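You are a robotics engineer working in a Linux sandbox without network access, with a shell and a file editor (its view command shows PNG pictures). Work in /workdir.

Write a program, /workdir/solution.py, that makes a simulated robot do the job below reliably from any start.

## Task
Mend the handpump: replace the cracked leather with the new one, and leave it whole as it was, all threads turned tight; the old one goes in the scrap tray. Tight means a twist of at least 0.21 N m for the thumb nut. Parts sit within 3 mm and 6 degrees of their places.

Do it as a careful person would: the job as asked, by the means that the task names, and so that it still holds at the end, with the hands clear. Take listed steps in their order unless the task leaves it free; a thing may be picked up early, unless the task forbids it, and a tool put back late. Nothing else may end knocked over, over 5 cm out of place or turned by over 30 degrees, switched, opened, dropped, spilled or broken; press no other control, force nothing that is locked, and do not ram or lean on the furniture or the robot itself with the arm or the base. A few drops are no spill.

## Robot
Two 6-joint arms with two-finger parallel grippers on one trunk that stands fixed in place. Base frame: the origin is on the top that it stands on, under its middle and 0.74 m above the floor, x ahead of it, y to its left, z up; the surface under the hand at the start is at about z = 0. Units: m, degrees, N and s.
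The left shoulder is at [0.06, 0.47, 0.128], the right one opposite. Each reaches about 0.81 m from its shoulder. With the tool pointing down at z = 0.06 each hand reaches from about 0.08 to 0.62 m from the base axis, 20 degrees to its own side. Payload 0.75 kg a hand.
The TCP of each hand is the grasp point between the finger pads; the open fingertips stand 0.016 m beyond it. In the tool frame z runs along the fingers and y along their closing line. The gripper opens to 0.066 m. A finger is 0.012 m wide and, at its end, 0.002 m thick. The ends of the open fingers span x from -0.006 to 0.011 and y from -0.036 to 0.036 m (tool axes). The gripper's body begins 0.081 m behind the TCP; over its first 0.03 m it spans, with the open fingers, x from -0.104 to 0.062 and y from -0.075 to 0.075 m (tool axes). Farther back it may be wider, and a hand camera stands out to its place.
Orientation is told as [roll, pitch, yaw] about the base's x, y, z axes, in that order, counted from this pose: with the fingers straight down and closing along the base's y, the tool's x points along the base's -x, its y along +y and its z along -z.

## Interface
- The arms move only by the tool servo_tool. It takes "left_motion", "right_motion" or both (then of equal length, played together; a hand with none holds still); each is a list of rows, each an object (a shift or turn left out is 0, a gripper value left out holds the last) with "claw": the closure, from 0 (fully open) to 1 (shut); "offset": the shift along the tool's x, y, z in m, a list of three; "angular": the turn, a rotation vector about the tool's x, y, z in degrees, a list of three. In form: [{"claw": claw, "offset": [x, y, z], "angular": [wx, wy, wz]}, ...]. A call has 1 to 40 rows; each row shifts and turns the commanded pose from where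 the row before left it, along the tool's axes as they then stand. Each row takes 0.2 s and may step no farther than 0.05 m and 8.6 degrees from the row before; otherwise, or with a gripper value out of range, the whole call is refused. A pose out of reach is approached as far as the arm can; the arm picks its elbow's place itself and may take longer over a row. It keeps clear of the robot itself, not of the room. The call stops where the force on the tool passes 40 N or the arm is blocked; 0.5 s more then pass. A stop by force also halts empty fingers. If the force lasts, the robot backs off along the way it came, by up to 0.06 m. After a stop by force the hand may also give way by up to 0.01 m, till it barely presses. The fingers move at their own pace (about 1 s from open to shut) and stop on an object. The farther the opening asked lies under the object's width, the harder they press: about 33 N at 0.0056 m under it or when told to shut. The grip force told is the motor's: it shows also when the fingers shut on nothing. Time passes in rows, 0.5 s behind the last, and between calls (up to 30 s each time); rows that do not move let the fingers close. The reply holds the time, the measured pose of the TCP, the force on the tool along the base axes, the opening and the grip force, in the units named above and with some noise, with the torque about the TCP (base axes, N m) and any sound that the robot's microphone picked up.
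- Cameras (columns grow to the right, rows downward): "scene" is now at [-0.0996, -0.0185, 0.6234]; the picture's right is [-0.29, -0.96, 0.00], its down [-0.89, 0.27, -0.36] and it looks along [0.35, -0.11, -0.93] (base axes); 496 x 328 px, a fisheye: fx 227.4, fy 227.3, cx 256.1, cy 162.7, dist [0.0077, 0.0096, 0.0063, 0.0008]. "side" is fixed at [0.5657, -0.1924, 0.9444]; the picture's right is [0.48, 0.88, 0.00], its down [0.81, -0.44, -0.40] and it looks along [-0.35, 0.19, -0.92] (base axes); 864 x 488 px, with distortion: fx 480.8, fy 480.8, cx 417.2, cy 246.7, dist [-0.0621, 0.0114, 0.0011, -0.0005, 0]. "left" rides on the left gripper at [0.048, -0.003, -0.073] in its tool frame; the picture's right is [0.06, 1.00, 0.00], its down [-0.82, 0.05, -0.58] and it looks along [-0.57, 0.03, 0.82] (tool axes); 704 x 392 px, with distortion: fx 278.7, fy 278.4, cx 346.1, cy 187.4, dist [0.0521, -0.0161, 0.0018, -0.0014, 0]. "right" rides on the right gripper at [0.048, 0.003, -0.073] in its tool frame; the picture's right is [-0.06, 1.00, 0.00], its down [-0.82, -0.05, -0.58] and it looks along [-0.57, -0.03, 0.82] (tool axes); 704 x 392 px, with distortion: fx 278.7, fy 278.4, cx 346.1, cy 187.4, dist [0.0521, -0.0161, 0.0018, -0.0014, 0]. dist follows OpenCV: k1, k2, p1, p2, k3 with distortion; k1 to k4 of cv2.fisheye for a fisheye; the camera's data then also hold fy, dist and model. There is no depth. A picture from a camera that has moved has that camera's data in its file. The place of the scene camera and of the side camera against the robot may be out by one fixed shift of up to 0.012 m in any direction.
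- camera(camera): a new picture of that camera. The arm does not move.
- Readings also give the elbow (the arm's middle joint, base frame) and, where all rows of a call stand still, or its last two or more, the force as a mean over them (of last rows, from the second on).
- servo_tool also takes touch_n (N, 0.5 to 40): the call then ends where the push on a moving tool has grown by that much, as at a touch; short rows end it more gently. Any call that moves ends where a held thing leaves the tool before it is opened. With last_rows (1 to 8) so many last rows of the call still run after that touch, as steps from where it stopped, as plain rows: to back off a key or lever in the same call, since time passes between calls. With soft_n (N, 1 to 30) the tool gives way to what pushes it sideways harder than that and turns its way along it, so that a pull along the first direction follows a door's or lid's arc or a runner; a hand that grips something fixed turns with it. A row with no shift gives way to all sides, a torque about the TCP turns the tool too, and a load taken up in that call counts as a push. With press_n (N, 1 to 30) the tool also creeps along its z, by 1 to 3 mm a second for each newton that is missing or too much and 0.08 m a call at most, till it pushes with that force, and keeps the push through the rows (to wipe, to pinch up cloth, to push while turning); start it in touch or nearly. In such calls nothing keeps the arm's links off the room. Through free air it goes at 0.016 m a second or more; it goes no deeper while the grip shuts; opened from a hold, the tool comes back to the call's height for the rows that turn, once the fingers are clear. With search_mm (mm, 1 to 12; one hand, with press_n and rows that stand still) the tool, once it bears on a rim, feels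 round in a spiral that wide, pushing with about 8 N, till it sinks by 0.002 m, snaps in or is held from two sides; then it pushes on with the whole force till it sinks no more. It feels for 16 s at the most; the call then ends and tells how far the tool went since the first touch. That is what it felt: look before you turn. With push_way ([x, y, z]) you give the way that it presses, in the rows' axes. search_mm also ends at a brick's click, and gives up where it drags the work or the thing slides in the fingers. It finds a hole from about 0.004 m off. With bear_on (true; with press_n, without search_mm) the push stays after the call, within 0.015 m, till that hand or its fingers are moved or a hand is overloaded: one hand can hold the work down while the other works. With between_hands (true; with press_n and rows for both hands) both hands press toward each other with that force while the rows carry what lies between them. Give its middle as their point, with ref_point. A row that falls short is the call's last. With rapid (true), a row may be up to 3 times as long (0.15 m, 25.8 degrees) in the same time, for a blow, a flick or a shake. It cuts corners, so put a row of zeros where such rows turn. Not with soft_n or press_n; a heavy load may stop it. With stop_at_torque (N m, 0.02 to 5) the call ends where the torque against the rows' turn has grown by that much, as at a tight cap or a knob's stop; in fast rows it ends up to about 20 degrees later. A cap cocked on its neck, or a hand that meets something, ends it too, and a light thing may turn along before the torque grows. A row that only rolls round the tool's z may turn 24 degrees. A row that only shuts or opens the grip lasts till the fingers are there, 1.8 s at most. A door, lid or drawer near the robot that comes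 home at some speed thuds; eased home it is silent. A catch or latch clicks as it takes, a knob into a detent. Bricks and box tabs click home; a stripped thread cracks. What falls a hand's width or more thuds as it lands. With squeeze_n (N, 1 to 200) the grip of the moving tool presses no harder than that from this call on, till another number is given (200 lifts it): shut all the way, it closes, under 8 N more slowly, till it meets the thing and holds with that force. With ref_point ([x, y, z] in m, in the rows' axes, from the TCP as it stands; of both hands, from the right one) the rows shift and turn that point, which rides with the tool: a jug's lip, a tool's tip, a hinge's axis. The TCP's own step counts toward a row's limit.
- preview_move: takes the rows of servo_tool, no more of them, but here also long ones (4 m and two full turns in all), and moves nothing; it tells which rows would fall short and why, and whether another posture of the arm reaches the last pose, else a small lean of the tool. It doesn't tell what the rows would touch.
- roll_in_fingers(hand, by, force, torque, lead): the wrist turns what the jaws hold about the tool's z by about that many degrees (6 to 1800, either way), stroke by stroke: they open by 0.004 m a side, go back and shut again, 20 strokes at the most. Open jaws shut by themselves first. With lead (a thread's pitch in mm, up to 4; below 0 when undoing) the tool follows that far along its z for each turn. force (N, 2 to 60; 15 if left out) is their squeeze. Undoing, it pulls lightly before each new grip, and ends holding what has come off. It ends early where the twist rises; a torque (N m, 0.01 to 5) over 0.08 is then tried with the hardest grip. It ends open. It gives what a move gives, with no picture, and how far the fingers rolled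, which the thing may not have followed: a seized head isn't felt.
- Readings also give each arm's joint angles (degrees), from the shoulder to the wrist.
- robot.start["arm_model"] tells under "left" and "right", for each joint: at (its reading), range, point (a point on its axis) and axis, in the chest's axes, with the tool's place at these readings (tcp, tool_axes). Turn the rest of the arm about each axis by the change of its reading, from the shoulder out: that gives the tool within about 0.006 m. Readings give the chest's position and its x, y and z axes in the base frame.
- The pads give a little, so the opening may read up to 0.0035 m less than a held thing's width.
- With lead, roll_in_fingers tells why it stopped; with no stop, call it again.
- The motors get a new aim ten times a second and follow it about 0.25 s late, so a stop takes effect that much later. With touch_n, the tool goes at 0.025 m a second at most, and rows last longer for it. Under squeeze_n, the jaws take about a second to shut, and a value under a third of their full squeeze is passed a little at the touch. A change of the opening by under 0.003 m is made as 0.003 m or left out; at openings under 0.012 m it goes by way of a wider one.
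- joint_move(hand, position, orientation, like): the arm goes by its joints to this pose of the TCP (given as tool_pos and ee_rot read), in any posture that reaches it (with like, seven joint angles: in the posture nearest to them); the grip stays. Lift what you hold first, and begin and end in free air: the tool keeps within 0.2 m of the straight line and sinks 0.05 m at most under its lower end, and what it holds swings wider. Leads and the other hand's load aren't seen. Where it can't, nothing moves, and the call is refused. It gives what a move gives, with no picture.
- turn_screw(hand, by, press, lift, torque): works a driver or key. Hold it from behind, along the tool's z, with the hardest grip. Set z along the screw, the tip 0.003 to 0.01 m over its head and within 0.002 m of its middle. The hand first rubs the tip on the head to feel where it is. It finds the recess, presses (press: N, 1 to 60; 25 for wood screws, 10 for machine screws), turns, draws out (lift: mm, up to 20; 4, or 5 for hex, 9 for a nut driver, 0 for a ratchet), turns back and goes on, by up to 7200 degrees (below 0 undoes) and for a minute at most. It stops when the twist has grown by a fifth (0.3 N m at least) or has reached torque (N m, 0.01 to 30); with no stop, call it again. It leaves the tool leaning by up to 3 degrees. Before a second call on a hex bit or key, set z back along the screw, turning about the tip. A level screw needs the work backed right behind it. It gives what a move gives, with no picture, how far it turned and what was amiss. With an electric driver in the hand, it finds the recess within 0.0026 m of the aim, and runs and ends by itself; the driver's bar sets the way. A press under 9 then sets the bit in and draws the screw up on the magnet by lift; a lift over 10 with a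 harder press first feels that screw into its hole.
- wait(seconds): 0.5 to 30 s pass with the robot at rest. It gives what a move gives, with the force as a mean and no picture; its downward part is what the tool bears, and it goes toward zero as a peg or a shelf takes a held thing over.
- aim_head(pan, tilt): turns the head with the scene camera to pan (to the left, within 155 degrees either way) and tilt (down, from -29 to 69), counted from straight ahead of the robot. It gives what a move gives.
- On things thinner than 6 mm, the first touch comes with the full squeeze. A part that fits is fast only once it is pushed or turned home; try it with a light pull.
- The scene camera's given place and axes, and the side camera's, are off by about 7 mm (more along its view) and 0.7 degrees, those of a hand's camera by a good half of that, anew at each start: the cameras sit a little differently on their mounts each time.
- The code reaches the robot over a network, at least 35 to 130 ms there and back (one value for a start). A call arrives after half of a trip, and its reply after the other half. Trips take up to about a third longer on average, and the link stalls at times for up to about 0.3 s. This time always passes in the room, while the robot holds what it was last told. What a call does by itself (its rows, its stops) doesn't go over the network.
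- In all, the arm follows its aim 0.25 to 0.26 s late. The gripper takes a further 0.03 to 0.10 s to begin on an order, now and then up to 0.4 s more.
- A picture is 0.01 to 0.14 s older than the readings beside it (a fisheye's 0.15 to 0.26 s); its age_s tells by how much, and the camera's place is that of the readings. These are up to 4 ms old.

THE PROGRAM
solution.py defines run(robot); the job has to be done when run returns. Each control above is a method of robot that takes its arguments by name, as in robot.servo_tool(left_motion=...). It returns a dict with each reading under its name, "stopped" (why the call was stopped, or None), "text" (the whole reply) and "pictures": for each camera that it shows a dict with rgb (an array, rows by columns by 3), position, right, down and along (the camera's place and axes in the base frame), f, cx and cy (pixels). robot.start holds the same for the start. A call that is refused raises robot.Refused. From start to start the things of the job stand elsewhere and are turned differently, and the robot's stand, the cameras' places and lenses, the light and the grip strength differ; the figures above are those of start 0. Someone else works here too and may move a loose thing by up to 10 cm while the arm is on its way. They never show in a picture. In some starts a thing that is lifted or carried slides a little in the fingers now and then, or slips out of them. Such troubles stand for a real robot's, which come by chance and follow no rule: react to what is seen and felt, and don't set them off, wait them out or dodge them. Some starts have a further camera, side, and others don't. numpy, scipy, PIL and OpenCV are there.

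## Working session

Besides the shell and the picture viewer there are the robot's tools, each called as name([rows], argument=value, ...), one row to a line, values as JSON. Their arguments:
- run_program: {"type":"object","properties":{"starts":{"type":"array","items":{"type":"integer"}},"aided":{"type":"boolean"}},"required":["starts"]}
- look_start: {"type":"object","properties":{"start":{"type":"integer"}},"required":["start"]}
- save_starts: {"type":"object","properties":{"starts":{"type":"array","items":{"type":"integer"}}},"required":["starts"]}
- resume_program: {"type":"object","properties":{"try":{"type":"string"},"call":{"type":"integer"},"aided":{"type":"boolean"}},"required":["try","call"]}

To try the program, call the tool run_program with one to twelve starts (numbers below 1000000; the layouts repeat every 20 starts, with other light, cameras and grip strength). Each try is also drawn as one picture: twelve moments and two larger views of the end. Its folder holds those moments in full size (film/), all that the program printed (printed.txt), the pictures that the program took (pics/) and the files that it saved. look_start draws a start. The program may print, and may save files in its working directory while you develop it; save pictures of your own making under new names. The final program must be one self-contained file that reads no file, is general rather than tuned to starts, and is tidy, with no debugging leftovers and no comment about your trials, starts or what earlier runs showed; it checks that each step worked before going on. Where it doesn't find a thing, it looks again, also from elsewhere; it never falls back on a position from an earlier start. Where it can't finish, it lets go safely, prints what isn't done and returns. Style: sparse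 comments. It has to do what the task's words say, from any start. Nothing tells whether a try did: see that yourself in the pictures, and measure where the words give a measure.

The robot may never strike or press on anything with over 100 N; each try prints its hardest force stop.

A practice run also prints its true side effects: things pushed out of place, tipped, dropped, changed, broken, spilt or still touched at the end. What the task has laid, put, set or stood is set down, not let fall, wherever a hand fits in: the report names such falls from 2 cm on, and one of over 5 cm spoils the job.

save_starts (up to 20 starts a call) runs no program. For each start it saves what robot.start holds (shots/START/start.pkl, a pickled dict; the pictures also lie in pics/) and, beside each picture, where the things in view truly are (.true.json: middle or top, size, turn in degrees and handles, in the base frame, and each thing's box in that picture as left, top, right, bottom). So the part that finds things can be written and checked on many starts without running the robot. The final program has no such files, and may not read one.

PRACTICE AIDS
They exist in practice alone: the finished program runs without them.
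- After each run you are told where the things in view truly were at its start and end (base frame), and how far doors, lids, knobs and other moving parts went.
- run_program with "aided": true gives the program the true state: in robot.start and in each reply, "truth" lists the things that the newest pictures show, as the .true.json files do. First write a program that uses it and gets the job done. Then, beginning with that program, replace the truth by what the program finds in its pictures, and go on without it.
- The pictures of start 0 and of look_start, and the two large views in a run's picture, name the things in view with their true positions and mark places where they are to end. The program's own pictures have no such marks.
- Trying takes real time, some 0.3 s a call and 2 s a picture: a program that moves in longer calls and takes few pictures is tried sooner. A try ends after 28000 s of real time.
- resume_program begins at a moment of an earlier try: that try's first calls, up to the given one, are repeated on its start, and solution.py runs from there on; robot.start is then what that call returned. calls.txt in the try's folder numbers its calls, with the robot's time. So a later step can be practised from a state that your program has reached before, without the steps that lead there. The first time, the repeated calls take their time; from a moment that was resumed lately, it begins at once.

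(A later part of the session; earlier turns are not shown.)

```bash
cd /workdir; cat src/g_job.py
```

```text
# ---------------------------------------------------------------- the job

ASIDE, LYING = 'aside', 'lying'
SNUG, TIGHT = 0.24, 0.31


class Job(Bench):
    def places(self, thing, goal):
        """Poses where a thing may be put for this goal, each with a cost, the cheapest first."""
        if goal is self.tray:
            return [(0, pose(self.tray.frame[:3, 3] + TRAY_FLOOR * Z))]
        if goal is not ASIDE and goal is not LYING:
            return [(0, goal)]
        base, view = self.rig.base(), self.overview
        spots = apply(base, [(x, y, 0) for x in np.arange(0.1, 0.52, 0.02) for y in np.arange(-0.4, 0.54, 0.02)])
        bare = cKDTree(view.grid[view.layer(TABLE, 0) < 0.3]).query(spots)[0] > thing.radius + 0.04
        points = self.obstacles(thing)
        low, high = (cKDTree(points[points[:, 2] > height, :2]).query(spots[:, :2])[0] - thing.radius for height in (-1, 0.1))
        cramped = np.maximum(0.06 - low, 0) + np.maximum(0.11 - high, 0)
        options = []
        for k in np.flatnonzero(bare & (low > 0.03) & (high > 0.06) & (spots[:, 0] < WALL_X - thing.radius - 0.08)):
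            inward = (apply(base, self.nearest_arm(spots[k]).chain.shoulder) - spots[k])[:2]
            cost = 20 * norm(spots[k]) + 20 * abs(norm(inward) - 0.38) + 150 * cramped[k]
            if goal is LYING:
                options += [(cost, shifted(self.turned_round(thing, heading(inward) + angle), spots[k])) for angle in (-120, 120)]
            else:
                options += [(cost + 0.01 * abs(angle), pose(spots[k], spin('z', angle)))
                            for angle in ([0] if thing.round else range(-180, 180, 30))]
        return sorted(options, key=lambda option: option[0])

    def turned_round(self, thing, angle):
        """A fallen thing's pose with its top toward a heading. A small one is raised so far that it drops onto its foot."""
        turn = spin('z', -heading(thing.frame[:, 2])) @ thing.frame[:3, :3]
        if thing.symmetric:
            turn = turn_onto(turn[:, 2], spin('y', 35) @ Z) @ turn
        return thing.laid(spin('z', angle) @ turn)

    def hover(self, thing, place, points):
        """How far over a place a thing is well clear of what sticks up there."""
        under = points[np.linalg.norm(points[:, :2] - place[:2, 3], axis=1) < min(thing.radius, 0.028), 2]
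        return max(under.max(initial=0) - place[2, 3] + 0.013, 0.035)

    def grips(self, thing):
        """The tool's poses in the thing's frame that may hold it, each with a cost."""
        grip = thing.grip
        leans = sorted({*grip.leans, *(-lean for lean in grip.leans)})
        rolls, sides = ((0,), (0,)) if thing.round else (range(-20, 21, 10), (0, 180))
        for lean, roll, side in itertools.product(leans, rolls, sides):
            turn = spin('z', side) @ rot(roll * X) @ spin('y', lean) @ DOWN
            yield 0.2 * np.hypot(lean, 1.3 * roll), pose(grip.height * Z, turn) @ pose(-np.array(grip.pad))

    def grasp(self, thing, grip):
        """The tool's pose for a grip, with the fingertips kept off what the thing lies on."""
        tool = thing.frame @ grip
        if thing.seated or (thing is self.leather and self.on_peg):
            return tool
        return shifted(tool, max(thing.foot + 0.0008 - Hull(finger_shape(thing.grip.opening)).lowest(tool), 0) * Z)

    def way_in(self, thing, tool, rise):
        """From how far and from where the hand comes to a thing: from above, but along the fingers to a fallen one."""
        return (0.045 + thing.grip.width / 2, -tool[:3, 2]) if thing.fallen else (rise, Z)

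    def best_place(self, space, thing, grip, places, least=-np.inf):
        """The score and pose of the best place for a thing held by this grip, if it beats the least."""
        best = least, None
        for cost, place in places:
            if BEST - cost <= best[0] + 0.5:
                break
            rise = self.hover(thing, place, space.points)
            for turn in thing.spins() if tilt(place) < 5 else [pose()]:
                tool = place @ turn @ grip
                score = space.rate(tool, rise) - cost
                if thing.fallen and score > best[0]:
                    score = min(score, space.rate(tool, *self.way_in(thing, tool, rise)) - cost)
                if score > best[0]:
                    best = score, place @ turn
                if best[0] > BEST - cost - 0.5:
                    break
        return best

    def plan(self, thing, goal):
        """The arm and the grip that serve best both where the thing lies and where it is to go, and that place; or None."""
        points, places, options = self.obstacles(thing), self.places(thing, goal), []
        rise, start = self.hover(thing, thing.frame, points), thing.frame
        if thing.round and tilt(start) > 8:
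            level_line = unit(np.cross(Z, start[:3, 2]))
            start = start @ pose(turn=spin('z', heading(start[:3, :3].T @ level_line) - 90))
        for arm in self.arms:
            space = Space(arm, points, thing.grip.opening)
            for cost, grip in self.grips(thing):
                rated = []
                for turn in thing.spins():
                    tool = start @ turn @ grip
                    if tilt(tool) < 52 and tool[2, 2] < 0 and (abs(tool[2, 1]) < 0.1 or not thing.round):
                        rated.append((space.rate(self.grasp(thing, inv(thing.frame) @ tool), *self.way_in(thing, tool, rise)), tool))
                if rated:
                    score, tool = max(rated, key=lambda option: option[0])
                    options.append((score - cost, space, inv(thing.frame) @ tool))
        best = -np.inf, None
        for score, space, grip in sorted(options, key=lambda option: -option[0]):
            if score + BEST <= best[0] + 0.5 or score == -np.inf:
                break
            end, place = self.best_place(space, thing, grip, places, best[0] - score)
            if place is not None:
                best = score + end, (space.arm, grip, place)
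        return best[1]

    def choose(self, thing, goal):
        """Picks the arm, the grip and the next stop of a thing on its way to the goal.

        A fallen thing is first stood up or turned round. What no grip brings all the way is first set down within reach.
        """
        for stop in (ASIDE, LYING) if thing.fallen else (goal, ASIDE):
            found = self.plan(thing, stop)
            if found:
                thing.bound_for = found[2] if stop is LYING else stop
                return found[:2]
        raise Trouble(f'no hand can bring the {thing.name} there')

    def see(self, arm, thing):
        """Makes sure of a thing by sight. The cracked leather is too dark for that against the iron and the fingers."""
        faint = thing is self.cracked and (thing.seated or thing.holder)
        if not (self.look(arm, thing) or faint or self.look(arm, thing)):
            thing.lost = not thing.holder
            raise Trouble(f'the {thing.name} is not seen where it should be')

    def take(self, thing, arm, grip):
        rise, planned = self.hover(thing, thing.frame, self.obstacles(thing)), thing.frame
        far, way = self.way_in(thing, thing.frame @ grip, rise)
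        arm.open(thing.grip.opening)
        self.travel(arm, arm.joints_for(shifted(self.grasp(thing, grip), far * way)))
        for distance in (far, 0.016, 0.003):
            arm.settle(shifted(self.grasp(thing, grip), distance * way), *((3, 4, 2) if distance == far else (1, 2, 1.2)))
            self.see(arm, thing)
            if norm(gap(thing.frame, planned)[:3]) > 0.012:
                raise Trouble(f'the {thing.name} has moved')
        arm.settle(self.grasp(thing, grip), 0.8, 1.0, 1.0)
        arm.open(0, thing.grip.squeeze)
        if not -0.005 < arm.opening - thing.grip.width < 0.003:
            arm.open(thing.grip.opening)
            raise Trouble(f'the grip on the {thing.name} failed')
        start = thing.frame
        arm.hold(thing)
        self.on_peg &= thing is not self.leather
        while thing.pose[2, 3] < start[2, 3] + rise - 0.004:
            if arm.push(shifted(arm.tool(), (start[2, 3] + rise - thing.pose[2, 3]) * Z), 0.005, 16) > 0.004:
                arm.push(start @ inv(thing.frame))
                self.release(arm, rise)
                raise Trouble(f'the {thing.name} does not come off')
            self.see(arm, thing)

    def release(self, arm, rise):
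        arm.relax()
        opening, (far, way) = arm.held.grip.opening, self.way_in(arm.held, arm.tool(), rise)
        thing = arm.let_go()
        self.found(thing, thing.frame if thing.fallen else upright(thing.frame))
        arm.open(opening)
        arm.rise(0.018, way)
        thing.lost = not (self.look(arm, thing) or self.look(arm, thing))
        arm.rise(far - 0.018, way)

    def over(self, thing, place, height):
        """The tool's pose that holds a thing so high over its place."""
        if thing.round and tilt(place) < 5:
            place = pose(place[:3, 3], upright(thing.pose))
        return shifted(place, height * Z) @ inv(thing.frame)

    def thread(self, arm, thing, place, entry):
        """Lines the held thing up just over the pin or studs until a picture confirms it, and dips it onto them."""
        point = apply(thing.frame, FLANGE_HEIGHT * Z * (thing is self.barrel))
        arm.settle(self.over(thing, place, entry + 0.007), 1, 2, point=point)
        self.see(arm, thing)
        for attempt in range(6):
            arm.settle(arm.raised(self.over(thing, place, entry), 0.003), 0.45, 1.5, 0.7, point)
            self.see(arm, thing)
            height = np.clip(thing.pose[2, 3] - place[2, 3] - entry, 0, 0.006)
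            miss = gap(arm.raised(self.over(thing, place, entry), height) @ pose(point), arm.tool() @ pose(point))
            if norm(miss[:2]) + 0.0007 * abs(miss[5]) * (not thing.round) < 0.0006 + 0.0001 * attempt + 0.0005 * (not thing.round):
                break
        arm.dip(self.over(thing, place, entry - 0.003)[2, 3])
        if thing.pose[2, 3] > place[2, 3] + entry - 0.002:
            arm.feel_in()

    def put(self, arm, thing, goal, entry=0.0):
        """Sets the held thing down. From `entry` over its place on, it has to slide over a pin or the studs."""
        space = Space(arm, self.obstacles(), thing.grip.opening, margin=0.3)
        _, place = self.best_place(space, thing, inv(thing.frame), self.places(thing, goal))
        if place is None:
            raise Trouble(f'the {arm.hand} hand cannot bring the {thing.name} there')
        rise = self.hover(thing, place, space.points)
        if goal is self.tray:
            self.travel(arm, arm.joints_for(shifted(place, 0.09 * Z) @ inv(thing.frame)))
            self.see(arm, goal)
            place = pose(self.places(thing, goal)[0][1][:3, 3], place)
        self.travel(arm, arm.joints_for(shifted(place, rise * Z) @ inv(thing.frame)))
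        check = self.see if entry else self.look
        check(arm, thing)
        arm.settle(self.over(thing, place, rise if entry else 0.012 + 0.004 * thing.misses), 2)
        check(arm, thing)
        if entry:
            self.thread(arm, thing, place, entry)
        beyond, slack = (0.004, 0.003) if entry else (0.008, 0.008 + 0.002 * thing.misses)
        if arm.push(self.over(thing, place, -beyond)) > beyond + slack:
            arm.move(self.over(thing, place, rise), 0.005, free=False)
            raise Trouble(f'the {thing.name} does not go down into its place')
        if thing is self.barrel and (entry or self.stroke):
            standing, home = thing.pose, shifted(arm.tool(), -(self.stroke + 0.005) * Z)
            self.set_stroke(arm.push(home, 0.003 if self.stroke else 0.0015, 22) - 0.005)
            thing.frame = inv(arm.tool()) @ standing
        if entry:
            thing.frame = inv(arm.tool()) @ pose(place[:3, 3], thing.pose)
        self.release(arm, rise)
        if goal is self.tray:
            goal.lost = thing.lost = True

    def arrived(self, thing, goal):
        if thing.holder or thing.lost:
            return False
        if goal is ASIDE:
            return thing.foot < 0.008
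        if goal is self.tray:
            return (np.abs(apply(inv(goal.frame), thing.frame[:3, 3])) < [0.04, 0.03, 0.015]).all()
        return thing.seated and thing.frame[2, 3] < goal[2, 3] + 0.0025

    def carry(self, thing, goal, entry=0.0):
        """Brings a thing to its goal from wherever it is. After two misses it is set down and taken anew."""
        for _ in range(5):
            for item in (goal, thing):
                if isinstance(item, Thing) and item.lost:
                    self.seek(item)
            if self.arrived(thing, goal):
                thing.misses = 0
                return
            if not thing.holder:
                self.take(thing, *self.choose(thing, goal))
            elif thing.misses % 3 == 2 and thing.bound_for is goal:
                thing.bound_for = ASIDE
            try:
                self.put(thing.holder, thing, thing.bound_for, entry * (thing.bound_for is goal))
            except Trouble:
                thing.misses += 1
                raise
        raise Trouble(f'the {thing.name} does not stay in its place')

    def astride(self, arm, nut, height, twist):
        """The lean and the joint readings of the most upright pose that reaches over a nut's stud."""
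        point = np.r_[nut.frame[:2, 3], nut.frame[2, 3] + nut.grip.height + height]
        outward = unit((point - arm.frames(arm.joints)[0][:3, 3]) * [1, 1, 0])
        for lean in range(30):
            joints = arm.joints_for(pose(point, rot(lean * np.cross(outward, Z)) @ DOWN) @ pose(-np.array(nut.grip.pad)))
            if joints is not None and arm.chain.room(np.r_[joints[:5], 0]) > 11:
                return lean, np.r_[joints[:5], twist]
        return np.inf, None

    def centre(self, arm, nut, height, *margins):
        joints = self.astride(arm, nut, height, arm.joints[5])[1]
        if joints is None:
            raise Trouble(f'the {arm.hand} arm does not reach the {nut.name}')
        arm.settle(arm.frames(joints)[6], *margins)

    def straddle(self, nut):
        """Brings the hand that reaches it best over a nut on its stud. Tells the arm, and how far its wrist may turn either way."""
        arm = min(self.arms, key=lambda arm: (self.astride(arm, nut, 0, 0)[0], arm is not self.nearest_arm(nut.frame[:3, 3])))
        arm.open(nut.grip.opening)
        self.travel(arm, self.astride(arm, nut, 0.036, np.clip(arm.joints[5], -110, 110))[1])
        self.see(arm, nut)
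        self.centre(arm, nut, 0.012, 1.5, 2, 1.5)
        self.centre(arm, nut, 0, 1.5, 2, 1.5)
        return arm, 165 if arm.joints[4] < 92 else 122

    def wind_back(self, arm, nut, angle):
        """Opens the fingers round a nut and turns the wrist back. Tells how high the nut stands over the flange."""
        arm.open(nut.grip.opening)
        self.centre(arm, nut, 0, 2.5, 2, 2)
        if arm.twist(angle, stop_at_torque=0.3):
            arm.relax()
            raise Trouble(f'the {arm.hand} hand met something at the {nut.name}')
        self.centre(arm, nut, 0, 1.2)
        self.see(arm, nut)
        self.centre(arm, nut, 0, 0.7)
        return nut.frame[2, 3] - FLANGE_TOP

    def clasp(self, arm, nut):
        """Shuts the fingers on a nut, and again if that draws the hand off its height."""
        for _ in range(4):
            arm.open(0)
            if abs(apply(arm.tool(), nut.grip.pad)[2] - nut.frame[2, 3] - nut.grip.height) < 0.003:
                return
            arm.open(nut.grip.opening)
            self.centre(arm, nut, 0, 0.7)
        raise Trouble(f'the grip on the {nut.name} failed')

    def turn(self, arm, nut, angle, pace, **options):
        """Turns the gripped nut until the wrist stands at an angle. Tells what stopped it, if anything."""
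        stop = arm.twist(angle, pace, **options)
        if stop:
            arm.relax()
        if arm.opening < 0.8 * nut.grip.width or norm((apply(arm.tool(), nut.grip.pad) - nut.frame[:3, 3])[:2]) > 0.005:
            arm.open(FULL_OPENING)
            raise Trouble(f'the fingers lost the {nut.name}')
        return stop

    def leave(self, arm, nut):
        arm.open(nut.grip.opening)
        self.centre(arm, nut, 0.01, 2.5, 3, 2)
        arm.twist(np.clip(arm.aim[5] * arm.chain.sense, -110, 110))
        self.centre(arm, nut, 0.03, 3, 4, 2)

    def undo(self, nut):
        """Turns a nut back until it rises no more."""
        (arm, end), heights = self.straddle(nut), [-1.0, -1.0]
        while heights[-1] < THREAD - 0.002 or heights[-1] - heights[-2] > 0.35 * PITCH * end / 180:
            if len(heights) > 20:
                raise Trouble(f'the {nut.name} does not come undone')
            heights.append(self.wind_back(arm, nut, end))
            self.clasp(arm, nut)
            self.turn(arm, nut, end - 30, 10)
            self.turn(arm, nut, -end, 20)
        self.leave(arm, nut)

    def run_down(self, nut):
        """Starts a nut on its thread and turns it down to just over the flange, which one nut alone would tip."""
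        arm, end = self.straddle(nut)
        for _ in range(20):
            height = self.wind_back(arm, nut, -end)
            left = (height - 0.0008) / PITCH * 360
            if left > 30:
                self.clasp(arm, nut)
                if height > THREAD - 0.0015:
                    arm.push(shifted(arm.tool(), -0.001 * Z), 0.001, 5)
                stop = self.turn(arm, nut, min(left - end, end), 20 if height > 0.003 else 10, stop_at_torque=0.15)
            if left < 2 * end or (stop and height < 0.003):
                return self.leave(arm, nut)
        raise Trouble(f'the {nut.name} does not go down its thread')

    def tighten(self, nut, ease=0):
        """Turns a nut on in small steps until it is tight, then back by `ease`. Tells how far it had to go."""
        arm, end = self.straddle(nut)
        for stroke in range(6):
            if self.wind_back(arm, nut, -end) > 0.003:
                raise Trouble(f'the {nut.name} stands too high')
            self.clasp(arm, nut)
            angle, twist, snug = -end, 0.0, 0
            while angle < end:
                angle += 2 if twist > 0.1 or angle < 6 - end else 7
                self.turn(arm, nut, angle, 4, rest=3)
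                twist = (twist + arm.torque) / 2
                snug = snug + 1 if twist > SNUG else 0
                if twist > (SNUG if ease else TIGHT) or snug > 6:
                    arm.twist(angle - 1.5)
                    if ease:
                        self.wind_back(arm, nut, ease)
                        self.clasp(arm, nut)
                        self.turn(arm, nut, 0, 10)
                    self.leave(arm, nut)
                    return angle + end + 2 * end * stroke
        raise Trouble(f'the {nut.name} does not get tight')

    def tighten_evenly(self):
        """Tightens the nuts in turn until one is found to be tight already.

        The first nut tips the barrel against the other, so it is eased again to let the barrel sit flat.
        """
        self.tighten(self.nuts[1], 75)
        for visit, nut in enumerate(self.nuts * 3):
            if self.tighten(nut) < 25 and visit > 1:
                return
        raise Trouble('the thumb nuts do not stay tight')

    def remove(self, nut):
        if nut.lost:
            self.seek(nut)
        if nut.seated:
            self.undo(nut)
        self.carry(nut, ASIDE)

    def restore(self, nut):
        self.carry(nut, shifted(self.seats[nut], THREAD * Z), STUD_TOP - FLANGE_TOP - THREAD)
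        self.run_down(nut)

    def restore_barrel(self):
        self.carry(self.barrel, self.seats[self.barrel], STUD_TOP - BARREL_FOOT - FLANGE_HEIGHT)
        self.sight_barrel()

    def back_off(self):
        for arm in self.arms:
            if Space(arm, self.obstacles(), arm.opening, arm.held).clearance(arm.joints) < 0.012:
                arm.rise(0.03)

    def persist(self, step, *arguments):
        for _ in range(6):
            try:
                return step(*arguments)
            except Trouble as trouble:
                print('Trying again:', trouble)
            with contextlib.suppress(Trouble):
                self.back_off()
        return step(*arguments)

    def steps(self):
        seats = self.seats
        return [('find the new leather', self.seek, self.leather),
                ('find the scrap tray', self.seek, self.tray),
                *((f'take off the {nut.name}', self.remove, nut) for nut in self.nuts),
                ('lift off the barrel', self.carry, self.barrel, ASIDE),
                ('take off the weight', self.carry, self.weight, ASIDE),
                ('lay the cracked leather in the tray', self.carry, self.cracked, self.tray),
                ('fit the new leather', self.carry, self.leather, seats[self.leather], PIN_TOP - SEAT_TOP),
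                ('put the weight back', self.carry, self.weight, seats[self.weight], PIN_TOP - SEAT_TOP - LEATHER_HEIGHT),
                ('put the barrel back', self.restore_barrel),
                *((f'screw on the {nut.name}', self.restore, nut) for nut in self.nuts),
                ('tighten the thumb nuts', self.tighten_evenly)]

    def give_up(self):
        """Sets down what a hand holds and takes the hands away, as far as that can be done."""
        for arm in self.arms:
            with contextlib.suppress(Trouble):
                self.back_off()
                if arm.held:
                    self.persist(lambda: arm.held and self.put(arm, arm.held, ASIDE))
            with contextlib.suppress(Trouble):
                self.park(arm)


def run(robot):
    job = Job(robot)
    steps = job.steps()
    try:
        job.survey()
        while steps:
            job.persist(*steps[0][1:])
            steps.pop(0)
        for arm in job.arms:
            job.persist(job.park, arm)
        print('The pump is mended.')
    except Trouble as trouble:
        print(f'Stopped: {trouble}. Not done:', '; '.join(step[0] for step in steps) or 'take the hands away')
        job.give_up()
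```

```bash
cd /workdir; cat src/a_base.py src/b_world.py src/b_xfind.py src/e_space.py
```

```text
"""Mends the handpump: strips it, changes the leather and builds it up again.

The arms are soft and their readings are off, so every grip and every fit is steered by the hand's
camera: a solid model of the pump and its parts is fitted to the edges in the picture.
"""
import collections
import contextlib
import copy
import itertools

import cv2
import numpy as np
from scipy.sparse.csgraph import dijkstra
from scipy.spatial import cKDTree
from scipy.spatial.transform import Rotation

X, Y, Z = np.eye(3)
DOWN = np.diag([-1.0, 1.0, -1.0])
HANDS = ('left', 'right')


class Trouble(Exception):
    """A step that could not be done."""


# ---------------------------------------------------------------- poses (4 x 4, metres, degrees)

def rot(vector):
    return Rotation.from_rotvec(np.radians(vector)).as_matrix()


def rotvec(matrix):
    return np.degrees(Rotation.from_matrix(matrix[:3, :3]).as_rotvec())


def pose(place=(0, 0, 0), turn=np.eye(3)):
    out = np.eye(4)
    out[:3, :3], out[:3, 3] = turn[:3, :3], place
    return out


def inv(frame):
    return pose(-frame[:3, :3].T @ frame[:3, 3], frame[:3, :3].T)


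def apply(frame, points):
    return np.asarray(points, float) @ frame[:3, :3].T + frame[:3, 3]


def shifted(frame, shift):
    return pose(frame[:3, 3] + shift, frame)


def nudged(frame, step):
    """The frame shifted by step[:3] and turned about its own origin by step[3:], in the outer axes."""
    return pose(frame[:3, 3] + step[:3], rot(step[3:]) @ frame[:3, :3])


def gap(goal, frame):
    return np.r_[goal[:3, 3] - frame[:3, 3], rotvec(goal[:3, :3] @ frame[:3, :3].T)]


def norm(vector):
    return float(np.linalg.norm(vector))


def unit(vectors):
    return vectors / np.maximum(np.linalg.norm(vectors, axis=-1, keepdims=True), 1e-12)


def tilt(frame):
    return float(np.degrees(np.arccos(min(1.0, abs(frame[2, 2])))))


def turn_onto(vector, goal):
    """The least turn that brings a direction onto another."""
    return Rotation.align_vectors([goal], [vector])[0].as_matrix()


def upright(frame):
    return pose(frame[:3, 3], turn_onto(frame[:3, 2], Z) @ frame[:3, :3])


def heading(vector):
    return float(np.degrees(np.arctan2(vector[1], vector[0])))


def wrap(angle):
    return (angle + 180) % 360 - 180


def spread(shift, turn):
    """Covariance of a pose from deviations in mm and degrees, each one number or three."""
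    return np.diag(np.r_[np.ones(3) * shift / 1000, np.ones(3) * turn] ** 2)


def hinged(cover, lever):
    """The covariance of a pose that turns about another point, from which its origin lies at `lever`."""
    slope = np.eye(6)
    slope[:3, 3:] = np.radians(np.cross(np.eye(3), lever)).T
    return slope @ cover @ slope.T



# ---------------------------------------------------------------- shapes of the things
# The pump's frame: on the table under the valve's pin, x away from the spout, y along the studs.
# Each part's frame is the middle of its underside.

STUD_Y, STUD_TOP, PIN_TOP, SEAT_TOP, BARREL_FOOT, FLANGE_TOP = 0.064, 0.159, 0.064, 0.042, 0.030, 0.142
LEATHER_HEIGHT, NUT_HEIGHT, HANDLE_HEIGHT, PEG_SHOULDER, TRAY_FLOOR = 0.005, 0.016, 0.1397, 0.020, 0.004
FLANGE_HEIGHT, THREAD, PITCH, STROKE, FINGERTIP, WALL_X = 0.1028, 0.008, 0.00125, 0.04, 0.0166, 0.39


def lozenge(middle, end):
    """Outline of a flange: a round middle and a round ear at each stud."""
    bend = np.arcsin((middle - end) / STUD_Y)
    arcs = [(middle, 0, -bend, bend), (end, STUD_Y, bend, np.pi - bend),
            (middle, 0, np.pi - bend, np.pi + bend), (end, -STUD_Y, np.pi + bend, 2 * np.pi - bend)]
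    return np.array([(radius * np.cos(a), y + radius * np.sin(a))
                     for radius, y, first, last in arcs for a in np.linspace(first, last, 11 if y else 6)])


def disc(radius, z0, z1, colour, edges='tbs', at=(0, 0), **more):
    return Solid(circle(radius, *at, 36 if radius > 0.006 else 16), z0, z1, colour, edges, **more)


def dot(radius, z, colour, at=(0, 0)):
    return disc(radius, z, z + 1e-4, colour, 't', at)


def rod(radius, z0, z1, tip, colour, tip_colour, at=(0, 0)):
    return [disc(radius, z0, z1 - 0.002, colour, 's', at),
            disc(radius, z1 - 0.002, z1, tip_colour, 't', at, top=circle(tip, *at, 16))]


def level(height):
    """The frame for a solid that lies along x."""
    return pose(height * Z, rot(90 * Y))


def block(x0, x1, y, z0, z1):
    return Solid(box(x0, x1, -y, y), z0, z1, 'finger', '')


def finger_shape(opening):
    solids = []
    for side in (-1, 1):
        def section(x0, x1, y0, y1):
            return box(x0, x1, *sorted((side * (opening / 2 + y0), side * (opening / 2 + y1))))
        waist = section(-0.0173, 0.0181, 0.0043, 0.0222)
        solids += [Solid(waist, -0.03, FINGERTIP, 'finger', 'ts', top=section(-0.0013, 0.0087, 0, 0.0018)),
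                   Solid(section(-0.03, 0.026, 0.007, 0.03), -0.085, -0.03, 'finger', '', top=waist),
                   Solid(section(0.01, 0.032, 0.005, 0.028), -0.068, -0.05, 'finger', '')]
    return solids


def barrel_shape(stroke):
    return [disc(0.029, 0, FLANGE_HEIGHT, 'red', 's'),
            Solid(lozenge(0.0307, 0.0146), FLANGE_HEIGHT, 0.1114, 'red'),
            *(dot(0.0051, 0.1114, 'hole', at) for at in STUDS),
            disc(0.008, -0.058, -0.025, 'red', 's', frame=level(0.0836)),
            disc(0.008, 0, 0.023, 'red', '', frame=pose((-0.0665, 0, 0.062), rot(20 * Y))),
            disc(0.0095, 0.1114, 0.12, 'brass', ''),
            disc(0.003, 0.12, HANDLE_HEIGHT + stroke, 'steel', ''),
            disc(0.0091, -0.0315, 0.0315, 'wood', 's', frame=level(HANDLE_HEIGHT + stroke))]


def leather_shape(colour):
    return [disc(0.022, 0, LEATHER_HEIGHT, colour, 't'), dot(0.0036, LEATHER_HEIGHT, 'bore')]


def moved(solids, frame):
    """The solids as they lie in the frame's outer frame."""
    out = [copy.copy(solid) for solid in solids]
    for solid in out:
        solid.low, solid.high = apply(frame, solid.low), apply(frame, solid.high)
        solid.along, solid.normals = solid.along @ frame[:3, :3].T, solid.normals @ frame[:3, :3].T
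        solid.offsets = solid.offsets + solid.normals @ frame[:3, 3]
    return out


def skin(solids):
    """Points all over the solids' faces."""
    points = []
    for solid in solids:
        run = np.r_[0, np.cumsum(np.linalg.norm(solid.along, axis=1))]
        height = norm(solid.high[0] - solid.low[0])
        pitch = np.clip(run[-1] / 40, 0.003, 0.016)
        index = np.interp(np.arange(0, run[-1], pitch), run, np.arange(len(run)))
        rings = [solid.at(index, index * 0 + share) for share in np.linspace(0, 1, int(height / max(pitch, 0.006)) + 2)]
        middle = solid.high.mean(0)
        shares = np.arange(0, 1, max(pitch, 0.006) / np.linalg.norm(solid.high - middle, axis=1).max())
        points += rings + [middle + (rings[-1] - middle) * share for share in shares]
    points = np.vstack(points)
    return points[np.unique(np.round(points / 0.003), axis=0, return_index=True)[1]]


STUDS = (0, STUD_Y), (0, -STUD_Y)
BARREL_SIDES = [(x, side * y, z) for x, y, z in ((-0.79, 0.47, 0.39), (-0.6, 0.73, -0.33), (0.97, 0.24, -0.03)) for side in (-1, 1)]
BASE = [Solid(box(-0.0797, 0.0596, -0.1096, 0.1096), 0.001, 0.0172, 'wood'),
        Solid([(-0.0748, 0), (-0.0627, -0.0095), (-0.0627, 0.0095)], 0.0172, 0.0173, 'paint', 't'),
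        Solid(lozenge(0.0398, 0.0148), 0.019, 0.0292, 'iron'),
        disc(0.036, 0.0292, 0.034, 'iron', ''),
        disc(0.017, 0.0292, SEAT_TOP, 'brass', 't', side='shade'),
        *(dot(0.0033, SEAT_TOP, 'bore', apply(pose(turn=rot((30 + 60 * k) * Z)), 0.0095 * X)[:2]) for k in range(6)),
        *rod(0.0028, SEAT_TOP, PIN_TOP, 0.0017, 'knurl', 'brass'),
        *(solid for at in STUDS for solid in rod(0.0037, 0.0292, STUD_TOP, 0.0029, 'steel', 'thread', at))]
NUT = [disc(0.0148, 0, NUT_HEIGHT, 'brass', 'ts', side='knurl'), dot(0.0043, NUT_HEIGHT, 'bore')]
WEIGHT = [disc(0.016, 0, 0.007, 'brass', 't', side='shade'), disc(0.009, 0.007, 0.024, 'brass', 'ts', side='knurl'),
          dot(0.0034, 0.024, 'bore')]
PEG_BOARD = [Solid(box(-0.03, 0.03, -0.028, 0.028), 0, 0.0084, 'wood'), disc(0.008, 0.0084, PEG_SHOULDER, 'wood', ''),
             disc(0.003, PEG_SHOULDER, 0.024, 'wood', '')]
TRAY = [Solid(box(-0.051, 0.051, -0.04, 0.04), 0, TRAY_FLOOR, 'tin', 't'),
        *(Solid(box(-length, length, width - 0.0025, width), 0, 0.025, 'tin', 't', frame=pose(turn=rot(angle * Z)))
          for length, width, angles in ((0.05, 0.044, (0, 180)), (0.039, 0.0547, (90, 270))) for angle in angles)]
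LEAFLET = [Solid(box(-0.095, 0.096, -0.211, 0.211), 0, 0.262, 'paper', top=box(0.056, 0.058, -0.211, 0.211))]
MUG = [disc(0.04, 0, 0.086, 'paper', 'ts')]
HAND = [block(-0.03, 0.032, 0.076, -0.125, -0.079), block(-0.065, -0.03, 0.02, -0.135, -0.095),
        block(-0.11, -0.055, 0.023, -0.14, -0.09), block(-0.03, 0.04, 0.035, -0.225, -0.125),
        block(0.03, 0.064, 0.018, -0.09, -0.057)]
FOREARM = [block(-0.04, 0.04, 0.04, -0.03, 0.32)]
TRUNK = [disc(0.045, 0, 0.03, 'finger'), disc(0.025, 0, 0.4, 'finger', top=circle(0.025, -0.08)),
         *(disc(radius, 0, 0.11, 'finger', at=(x, y)) for radius, x in ((0.11, 0.06), (0.09, -0.08)) for y in (-0.47, 0.47))]


# ---------------------------------------------------------------- finding things by their colours

TABLE, RED, WARM, GREY, PALE = range(5)
UNSEEN = 0.6, 0.1, 0.1, 0.1, 0.1


def tones(colours):
    """How much each colour is the table's, red, warm (wood, brass, leather), grey and pale, each from 0 to 1."""
    def above(value, edge, width):
        return np.clip((value - edge) / width + 0.5, 0, 1)
    r, g, b = np.moveaxis(np.asarray(colours, np.float32) + 5, -1, 0)
    cool = (b - r) / (r + g + b)
    table, hot = above(cool, 0.1, 0.05), above(-cool, 0.1, 0.07)
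    red, plain = hot * above((r - g) / (r - b + 1e-3), 0.8, 0.15), 1 - table - hot
    return np.stack([table, red, hot - red, 0.99 * plain, plain * above(g, 140, 40)], -1)


def balanced(picture):
    """A picture's colours without the cast that shows on the table."""
    colours = picture.smooth
    bluish = colours[colours[..., 2] > 1.1 * colours[..., 0] + 5]
    if len(bluish) < 0.02 * picture.size.prod():
        return colours
    return colours * np.median(unit(np.array(COLOURS['table'])) / unit(bluish + 1), 0)


def strays(picture, camera, known, solids):
    """The three likeliest points on the known bodies that are hidden by something with these solids' colours."""
    pixels = np.stack(np.meshgrid(*(np.arange(0, size, 3) for size in picture.size)), -1)
    rays, hues = picture.rays(pixels.reshape(-1, 2)), unit(balanced(picture)[::3, ::3].reshape(-1, 3) + 3)
    depth, expected, _ = cast(known, rays)
    unlike = np.min([np.linalg.norm(hues - unit(colour), axis=1) for solid in solids for colour in solid.colours], 0)
    odd = np.zeros(len(rays), np.float32)
    for colour in np.unique(expected[np.isfinite(depth) & (depth > 0.15)], axis=0):
        here = (expected == colour).all(1) & np.isfinite(depth)
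        odd[here] = np.linalg.norm(hues[here] - np.median(hues[here], 0), axis=1) > unlike[here] + 0.02
    odd = odd.reshape(pixels.shape[:2])
    score, points = ((cv2.GaussianBlur(odd, (0, 0), 3) - cv2.GaussianBlur(odd, (0, 0), 9)).ravel() * np.isfinite(depth)), []
    while len(points) < 3 and score.max() > 0.15:
        best = score.argmax()
        points.append(apply(camera, rays[best] * depth[best]))
        score[rays @ rays[best] > np.cos(0.07)] = 0
    return points


def corners(solids):
    return np.vstack([ring for solid in solids for ring in (solid.low, solid.high)])


def marks(solids, eye, pitch):
    """Points that show from the eye on a thing and on the table at its foot, and the tone to expect at each."""
    shadow = corners(solids)
    shadow = eye + (shadow - eye) * eye[2] / np.maximum(eye[2] - shadow[:, 2:], 0.3 * eye[2])
    spans = [np.arange(np.floor(low / pitch) - 3, np.ceil(high / pitch) + 4) * pitch
             for low, high in zip(shadow.min(0)[:2], shadow.max(0)[:2])]
    grid = np.stack(np.meshgrid(*spans, [0]), -1)[:, :, 0]
    points = grid.reshape(-1, 3)
    rays = unit(points - eye)
    depth, colour, which = cast([(solids, pose(-eye))], rays)
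    hit = which >= 0
    points[hit] = eye + rays[hit] * depth[hit, None]
    from_any, from_foot = (cv2.distanceTransform(np.uint8(~part).reshape(grid.shape[:2]), cv2.DIST_L2, 3).ravel()
                           for part in (hit, hit & (points[:, 2] < 0.07)))
    keep = hit | ((from_any > 1.2) & (from_foot < 3))
    return points[keep], tones(colour[keep]).argmax(1)


class TopView:
    """A picture's tones laid out over the table, within `reach` of a place. Known bodies are left out."""

    def __init__(self, picture, camera, middle, reach, cell, known=()):
        self.picture, self.camera, self.middle, self.cell = picture, camera, np.r_[middle[:2], 0], cell
        steps = np.arange(-reach, reach, cell)
        self.grid = np.stack(np.meshgrid(steps, steps, [0]), -1)[:, :, 0] + self.middle
        self.layers, self.tones = {}, tones(balanced(picture))
        paper = np.uint8(self.tones[..., PALE] > 0.5)
        cv2.drawContours(paper, cv2.findContours(paper, cv2.RETR_EXTERNAL, cv2.CHAIN_APPROX_SIMPLE)[0], -1, 1, cv2.FILLED)
        self.tones[..., PALE] = paper
        hidden = np.zeros_like(paper)
        for solids, frame in known:
            for solid in solids:
                seen = apply(frame, skin([solid]))
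                seen = seen[seen[:, 2] > 0.3 * np.linalg.norm(seen, axis=1)]
                if len(seen):
                    cv2.fillConvexPoly(hidden, cv2.convexHull(picture.pixels(seen).astype(np.int32)), 1)
        self.tones[cv2.dilate(hidden, np.ones((3, 3))) > 0] = UNSEEN

    def layer(self, tone, height):
        if (tone, height) not in self.layers:
            pixels = self.picture.pixels(apply(inv(self.camera), self.grid + height * Z)).astype(np.float32)
            self.layers[tone, height] = cv2.remap(self.tones[..., tone].copy(), pixels, None, cv2.INTER_LINEAR, borderValue=UNSEEN[tone])
        return self.layers[tone, height]

    def score(self, solids, pitch):
        points, expected = marks(solids, self.camera[:3, 3] - self.middle, pitch)
        heights, counts = np.round(points[:, 2] / 0.015) * 0.015, np.bincount(expected)
        weights = counts[expected] ** -0.5 / np.sqrt(counts).sum()
        cells = np.round(points[:, :2] / self.cell).astype(int)
        half, score = np.abs(cells).max(), 0
        for tone, height in set(zip(expected, heights)):
            chosen, kernel = (expected == tone) & (heights == height), np.zeros((2 * half + 1,) * 2, np.float32)
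            np.add.at(kernel, tuple(cells[chosen].T[::-1] + half), weights[chosen])
            score += cv2.filter2D(self.layer(tone, height), -1, kernel, borderType=cv2.BORDER_CONSTANT)
        return score

    def find(self, solids, stances):
        """The three best places for a thing on the table: for each, the likely poses with their scores from 0 to 1."""
        size = np.ptp(corners(solids)[:, :2], axis=0).min()
        scores = [np.array([self.score(moved(solids, stance), max(size / 12, self.cell)) for stance in side]) for side in stances]
        best, places = np.vstack(scores).max(0), []
        for _ in range(3):
            near = np.linalg.norm(self.grid - self.grid.reshape(-1, 3)[best.argmax()], axis=-1) < 0.7 * size
            poses = [(local[k].max(), shifted(side[k], self.grid[near][local[k].argmax()]))
                     for side, local in zip(stances, (score[:, near] * (best[near] > 0) for score in scores))
                     for k in np.argsort(-local.max(1))[:3]]
            places.append(sorted(poses, key=lambda option: -option[0]))
            best[near] = 0
        return places


def headings(first, last, step):
    return [pose(turn=rot(angle * Z)) for angle in range(first, last, step)]


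# ---------------------------------------------------------------- things, and the room between them

Grip = collections.namedtuple('Grip', 'height pad width opening squeeze leans')
FLAT = Grip(0.0025, (0.0037, 0, 0.013), 0.044, 0.054, 20, range(0, 51, 5))
KNURL = Grip(0.008, (0, 0, 0.013), 0.0296, 0.046, 200, range(0, 51, 5))
KNOB = Grip(0.0155, (0.003, 0, 0.012), 0.018, 0.036, 200, range(0, 51, 5))
HANDLE = Grip(HANDLE_HEIGHT, (0.002, 0, 0.0073), 0.018, 0.04, 200, range(0, 31, 10))
TUBE = Grip(0.076, (0.002, 0, 0.008), 0.058, FULL_OPENING, 200, range(85, 121, 5))
SWEEP = np.array([9.0, 9.0, 7.0, 4.0, 4.0, 2.0])  # mm at the hand's farthest corner for each degree
FAR, BEST = 0.05, 21.0


class Thing:
    """`frame` is the thing's pose on the table or in its holder's tool; `seated` says that it sits on the pump.

    A grip names the height at which it is held, the point of the pads that goes there, its width there,
    the opening and squeeze to use, and how far the hand may lean from the thing's axis. `sides` are the
    directions in it that may point down when it has fallen over.
    """

    def __init__(self, name, solids, grip=None, sides=(), symmetric=True, weight=0.0):
        self.name, self.sides, self.symmetric, self.weight = name, sides, symmetric, weight
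        self.top_grip, self.side_grip = grip, grip and grip._replace(leans=range(60, 91, 5))
        self.frame, self.holder, self.seated, self.lost = pose(), None, False, True
        self.bound_for, self.misses = None, 0
        self.shape(solids)

    def shape(self, solids):
        self.solids, self.points = solids, skin(solids)
        self.radius = float(np.linalg.norm(self.points[:, :2], axis=1).max())

    @property
    def pose(self):
        return self.holder.tool() @ self.frame if self.holder else self.frame

    @property
    def foot(self):
        """The height of its lowest point."""
        return (self.points @ self.pose[2, :3]).min() + self.pose[2, 3]

    @property
    def fallen(self):
        """Whether it lies on its side, or is held from the side."""
        return tilt(self.frame) > 55

    @property
    def round(self):
        """Whether the hand may hold it from all round its axis."""
        return self.symmetric or self.fallen

    @property
    def grip(self):
        return self.side_grip if self.fallen else self.top_grip

    def resting(self):
        return upright(self.frame) if tilt(self.frame) < 5 and self.frame[2, 2] > 0 else self.frame

    def spins(self):
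        return headings(0, 360, 15) if self.round else [pose()]

    def laid(self, turn):
        """Its pose on the table when turned so, with its middle over the origin."""
        points = apply(pose(turn=turn), self.points)
        return pose(-np.r_[points[:, :2].mean(0), points[:, 2].min()], turn)

    def stances(self):
        """The poses in which it may lie on the table, one list for each side that is down."""
        return [[pose()] if self.symmetric else headings(0, 360, 15),
                *([turn @ self.laid(turn_onto(side, -Z)) for turn in headings(0, 360, 15)] for side in self.sides)]


class Hull:
    """Six-sided solids, for telling how near points come to them."""

    def __init__(self, solids):
        self.normals, self.offsets = np.vstack([s.normals for s in solids]), np.hstack([s.offsets for s in solids])
        self.corners = corners(solids)
        self.middle, self.half = (self.corners.max(0) + self.corners.min(0)) / 2, np.ptp(self.corners, axis=0) / 2 + FAR

    def distance(self, frame, points):
        local = (points - frame[:3, 3]) @ frame[:3, :3]
        local = local[(np.abs(local - self.middle) < self.half).all(1)]
        if not len(local):
            return FAR
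        return min(FAR, (self.normals @ local.T - self.offsets[:, None]).reshape(-1, 6, len(local)).max(1).min())

    def lowest(self, frame):
        return (self.corners @ frame[2, :3]).min() + frame[2, 3]

    def from_wall(self, frame):
        return WALL_X - (self.corners @ frame[0, :3]).max() - frame[0, 3]


def bounds(solid):
    (x0, y0, z0), (x1, y1, z1) = corners([solid]).min(0), corners([solid]).max(0)
    return Solid(box(x0, x1, y0, y1), z0, z1, 'finger')


class Space:
    """The room that an arm, with its fingers so far open and with what it holds, has among some points."""

    def __init__(self, arm, points, opening, held=None, margin=1.0):
        self.arm, self.points, self.margin = arm, points, margin
        self.fingers, self.hand, self.forearm = Hull(finger_shape(opening)), Hull(HAND), Hull(FOREARM)
        self.load = held and Hull(moved([bounds(solid) for solid in held.solids], held.frame))

    def clearance(self, joints, table=True):
        frames = self.arm.frames(joints)
        low = [self.fingers] + [self.load] * bool(self.load)
        return min(self.forearm.distance(frames[2], self.points), self.hand.lowest(frames[6]), self.hand.from_wall(frames[6]),
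                   *(hull.distance(frames[6], self.points) for hull in low + [self.hand]),
                   *(hull.lowest(frames[6]) for hull in low if table))

    def rate(self, tool, rise, way=Z):
        """How well the arm can work at a pose and so far from it along the way in, up to BEST."""
        path = []
        for height in (rise, 0, 0.008, (0.008 + rise) / 2):
            path.append(self.arm.joints_for(shifted(tool, height * way), path[0] if path else NEUTRAL))
            if path[-1] is None or self.arm.chain.room(path[-1]) < 8 * self.margin:
                return -np.inf
        close = self.clearance(path[1], False)
        if close < 0.001 * self.margin:
            return -np.inf
        clear = min(self.clearance(path[k], False) for k in (0, 2, 3))
        room = min(map(self.arm.chain.room, path[:2]))
        return 0.3 * min(room, 30) + 400 * min(clear, 0.02) + 500 * min(close, 0.008) if clear > 0.004 * self.margin else -np.inf

    def leg(self, start, end, least):
        """The cost of going straight in the joints, and the least clearance on the way."""
        length = norm((end - start) * SWEEP)
        clear = []
        for share in np.linspace(0, 1, int(length / 14) + 2):
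            clear.append(self.clearance(start + share * (end - start)))
            if clear[-1] < least:
                return np.inf, 0.0
        return 20 + length * np.mean(1 + np.maximum((0.04 - np.array(clear)) / 0.008, 0) ** 2), min(clear)

    def route(self, goal):
        """Legs (joints at the end, least clearance) from where the arm is to the goal's joints."""
        arm = self.arm
        nodes = [arm.joints, goal]
        for joints in nodes + [(arm.joints + goal) / 2]:
            frames = arm.frames(joints)
            inward = unit((frames[0] - frames[6])[:3, 3] * [1, 1, 0])
            ways = itertools.product((Z, -frames[6][:3, 2], Z + inward, 0.3 * Z + X, 0.3 * Z - X), (0.04, 0.09, 0.16))
            for via in [*(arm.joints_for(shifted(frames[6], far * unit(way)), joints) for way, far in ways),
                        *(joints - SHOULDER * lift for lift in (4, 9, 16))]:
                if via is not None and arm.chain.room(via) > 5 and self.clearance(via) > 0.012 \
                        and min(norm((via - node) * SWEEP) for node in nodes) > 25:
                    nodes.append(via)
        ends = min(self.clearance(nodes[0]), self.clearance(goal))
        nodes, least, known = np.array(nodes), min(0.008, ends - 0.002), {}
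        costs = 40 + 1.6 * np.linalg.norm((nodes[:, None] - nodes) * SWEEP, axis=-1)
        while True:
            total, before = dijkstra(costs, indices=1, return_predecessors=True)
            if not np.isfinite(total[0]):
                raise Trouble(f'the {arm.hand} arm finds no clear way')
            path = [0]
            while path[-1] != 1:
                path.append(before[path[-1]])
            legs = list(zip(path, path[1:]))
            if all(leg in known for leg in legs):
                return [(nodes[b], known[a, b]) for a, b in legs]
            a, b = next(leg for leg in legs if leg not in known)
            costs[a, b], known[a, b] = self.leg(nodes[a], nodes[b], least)
            costs[b, a], known[b, a] = costs[a, b], known[a, b]
```

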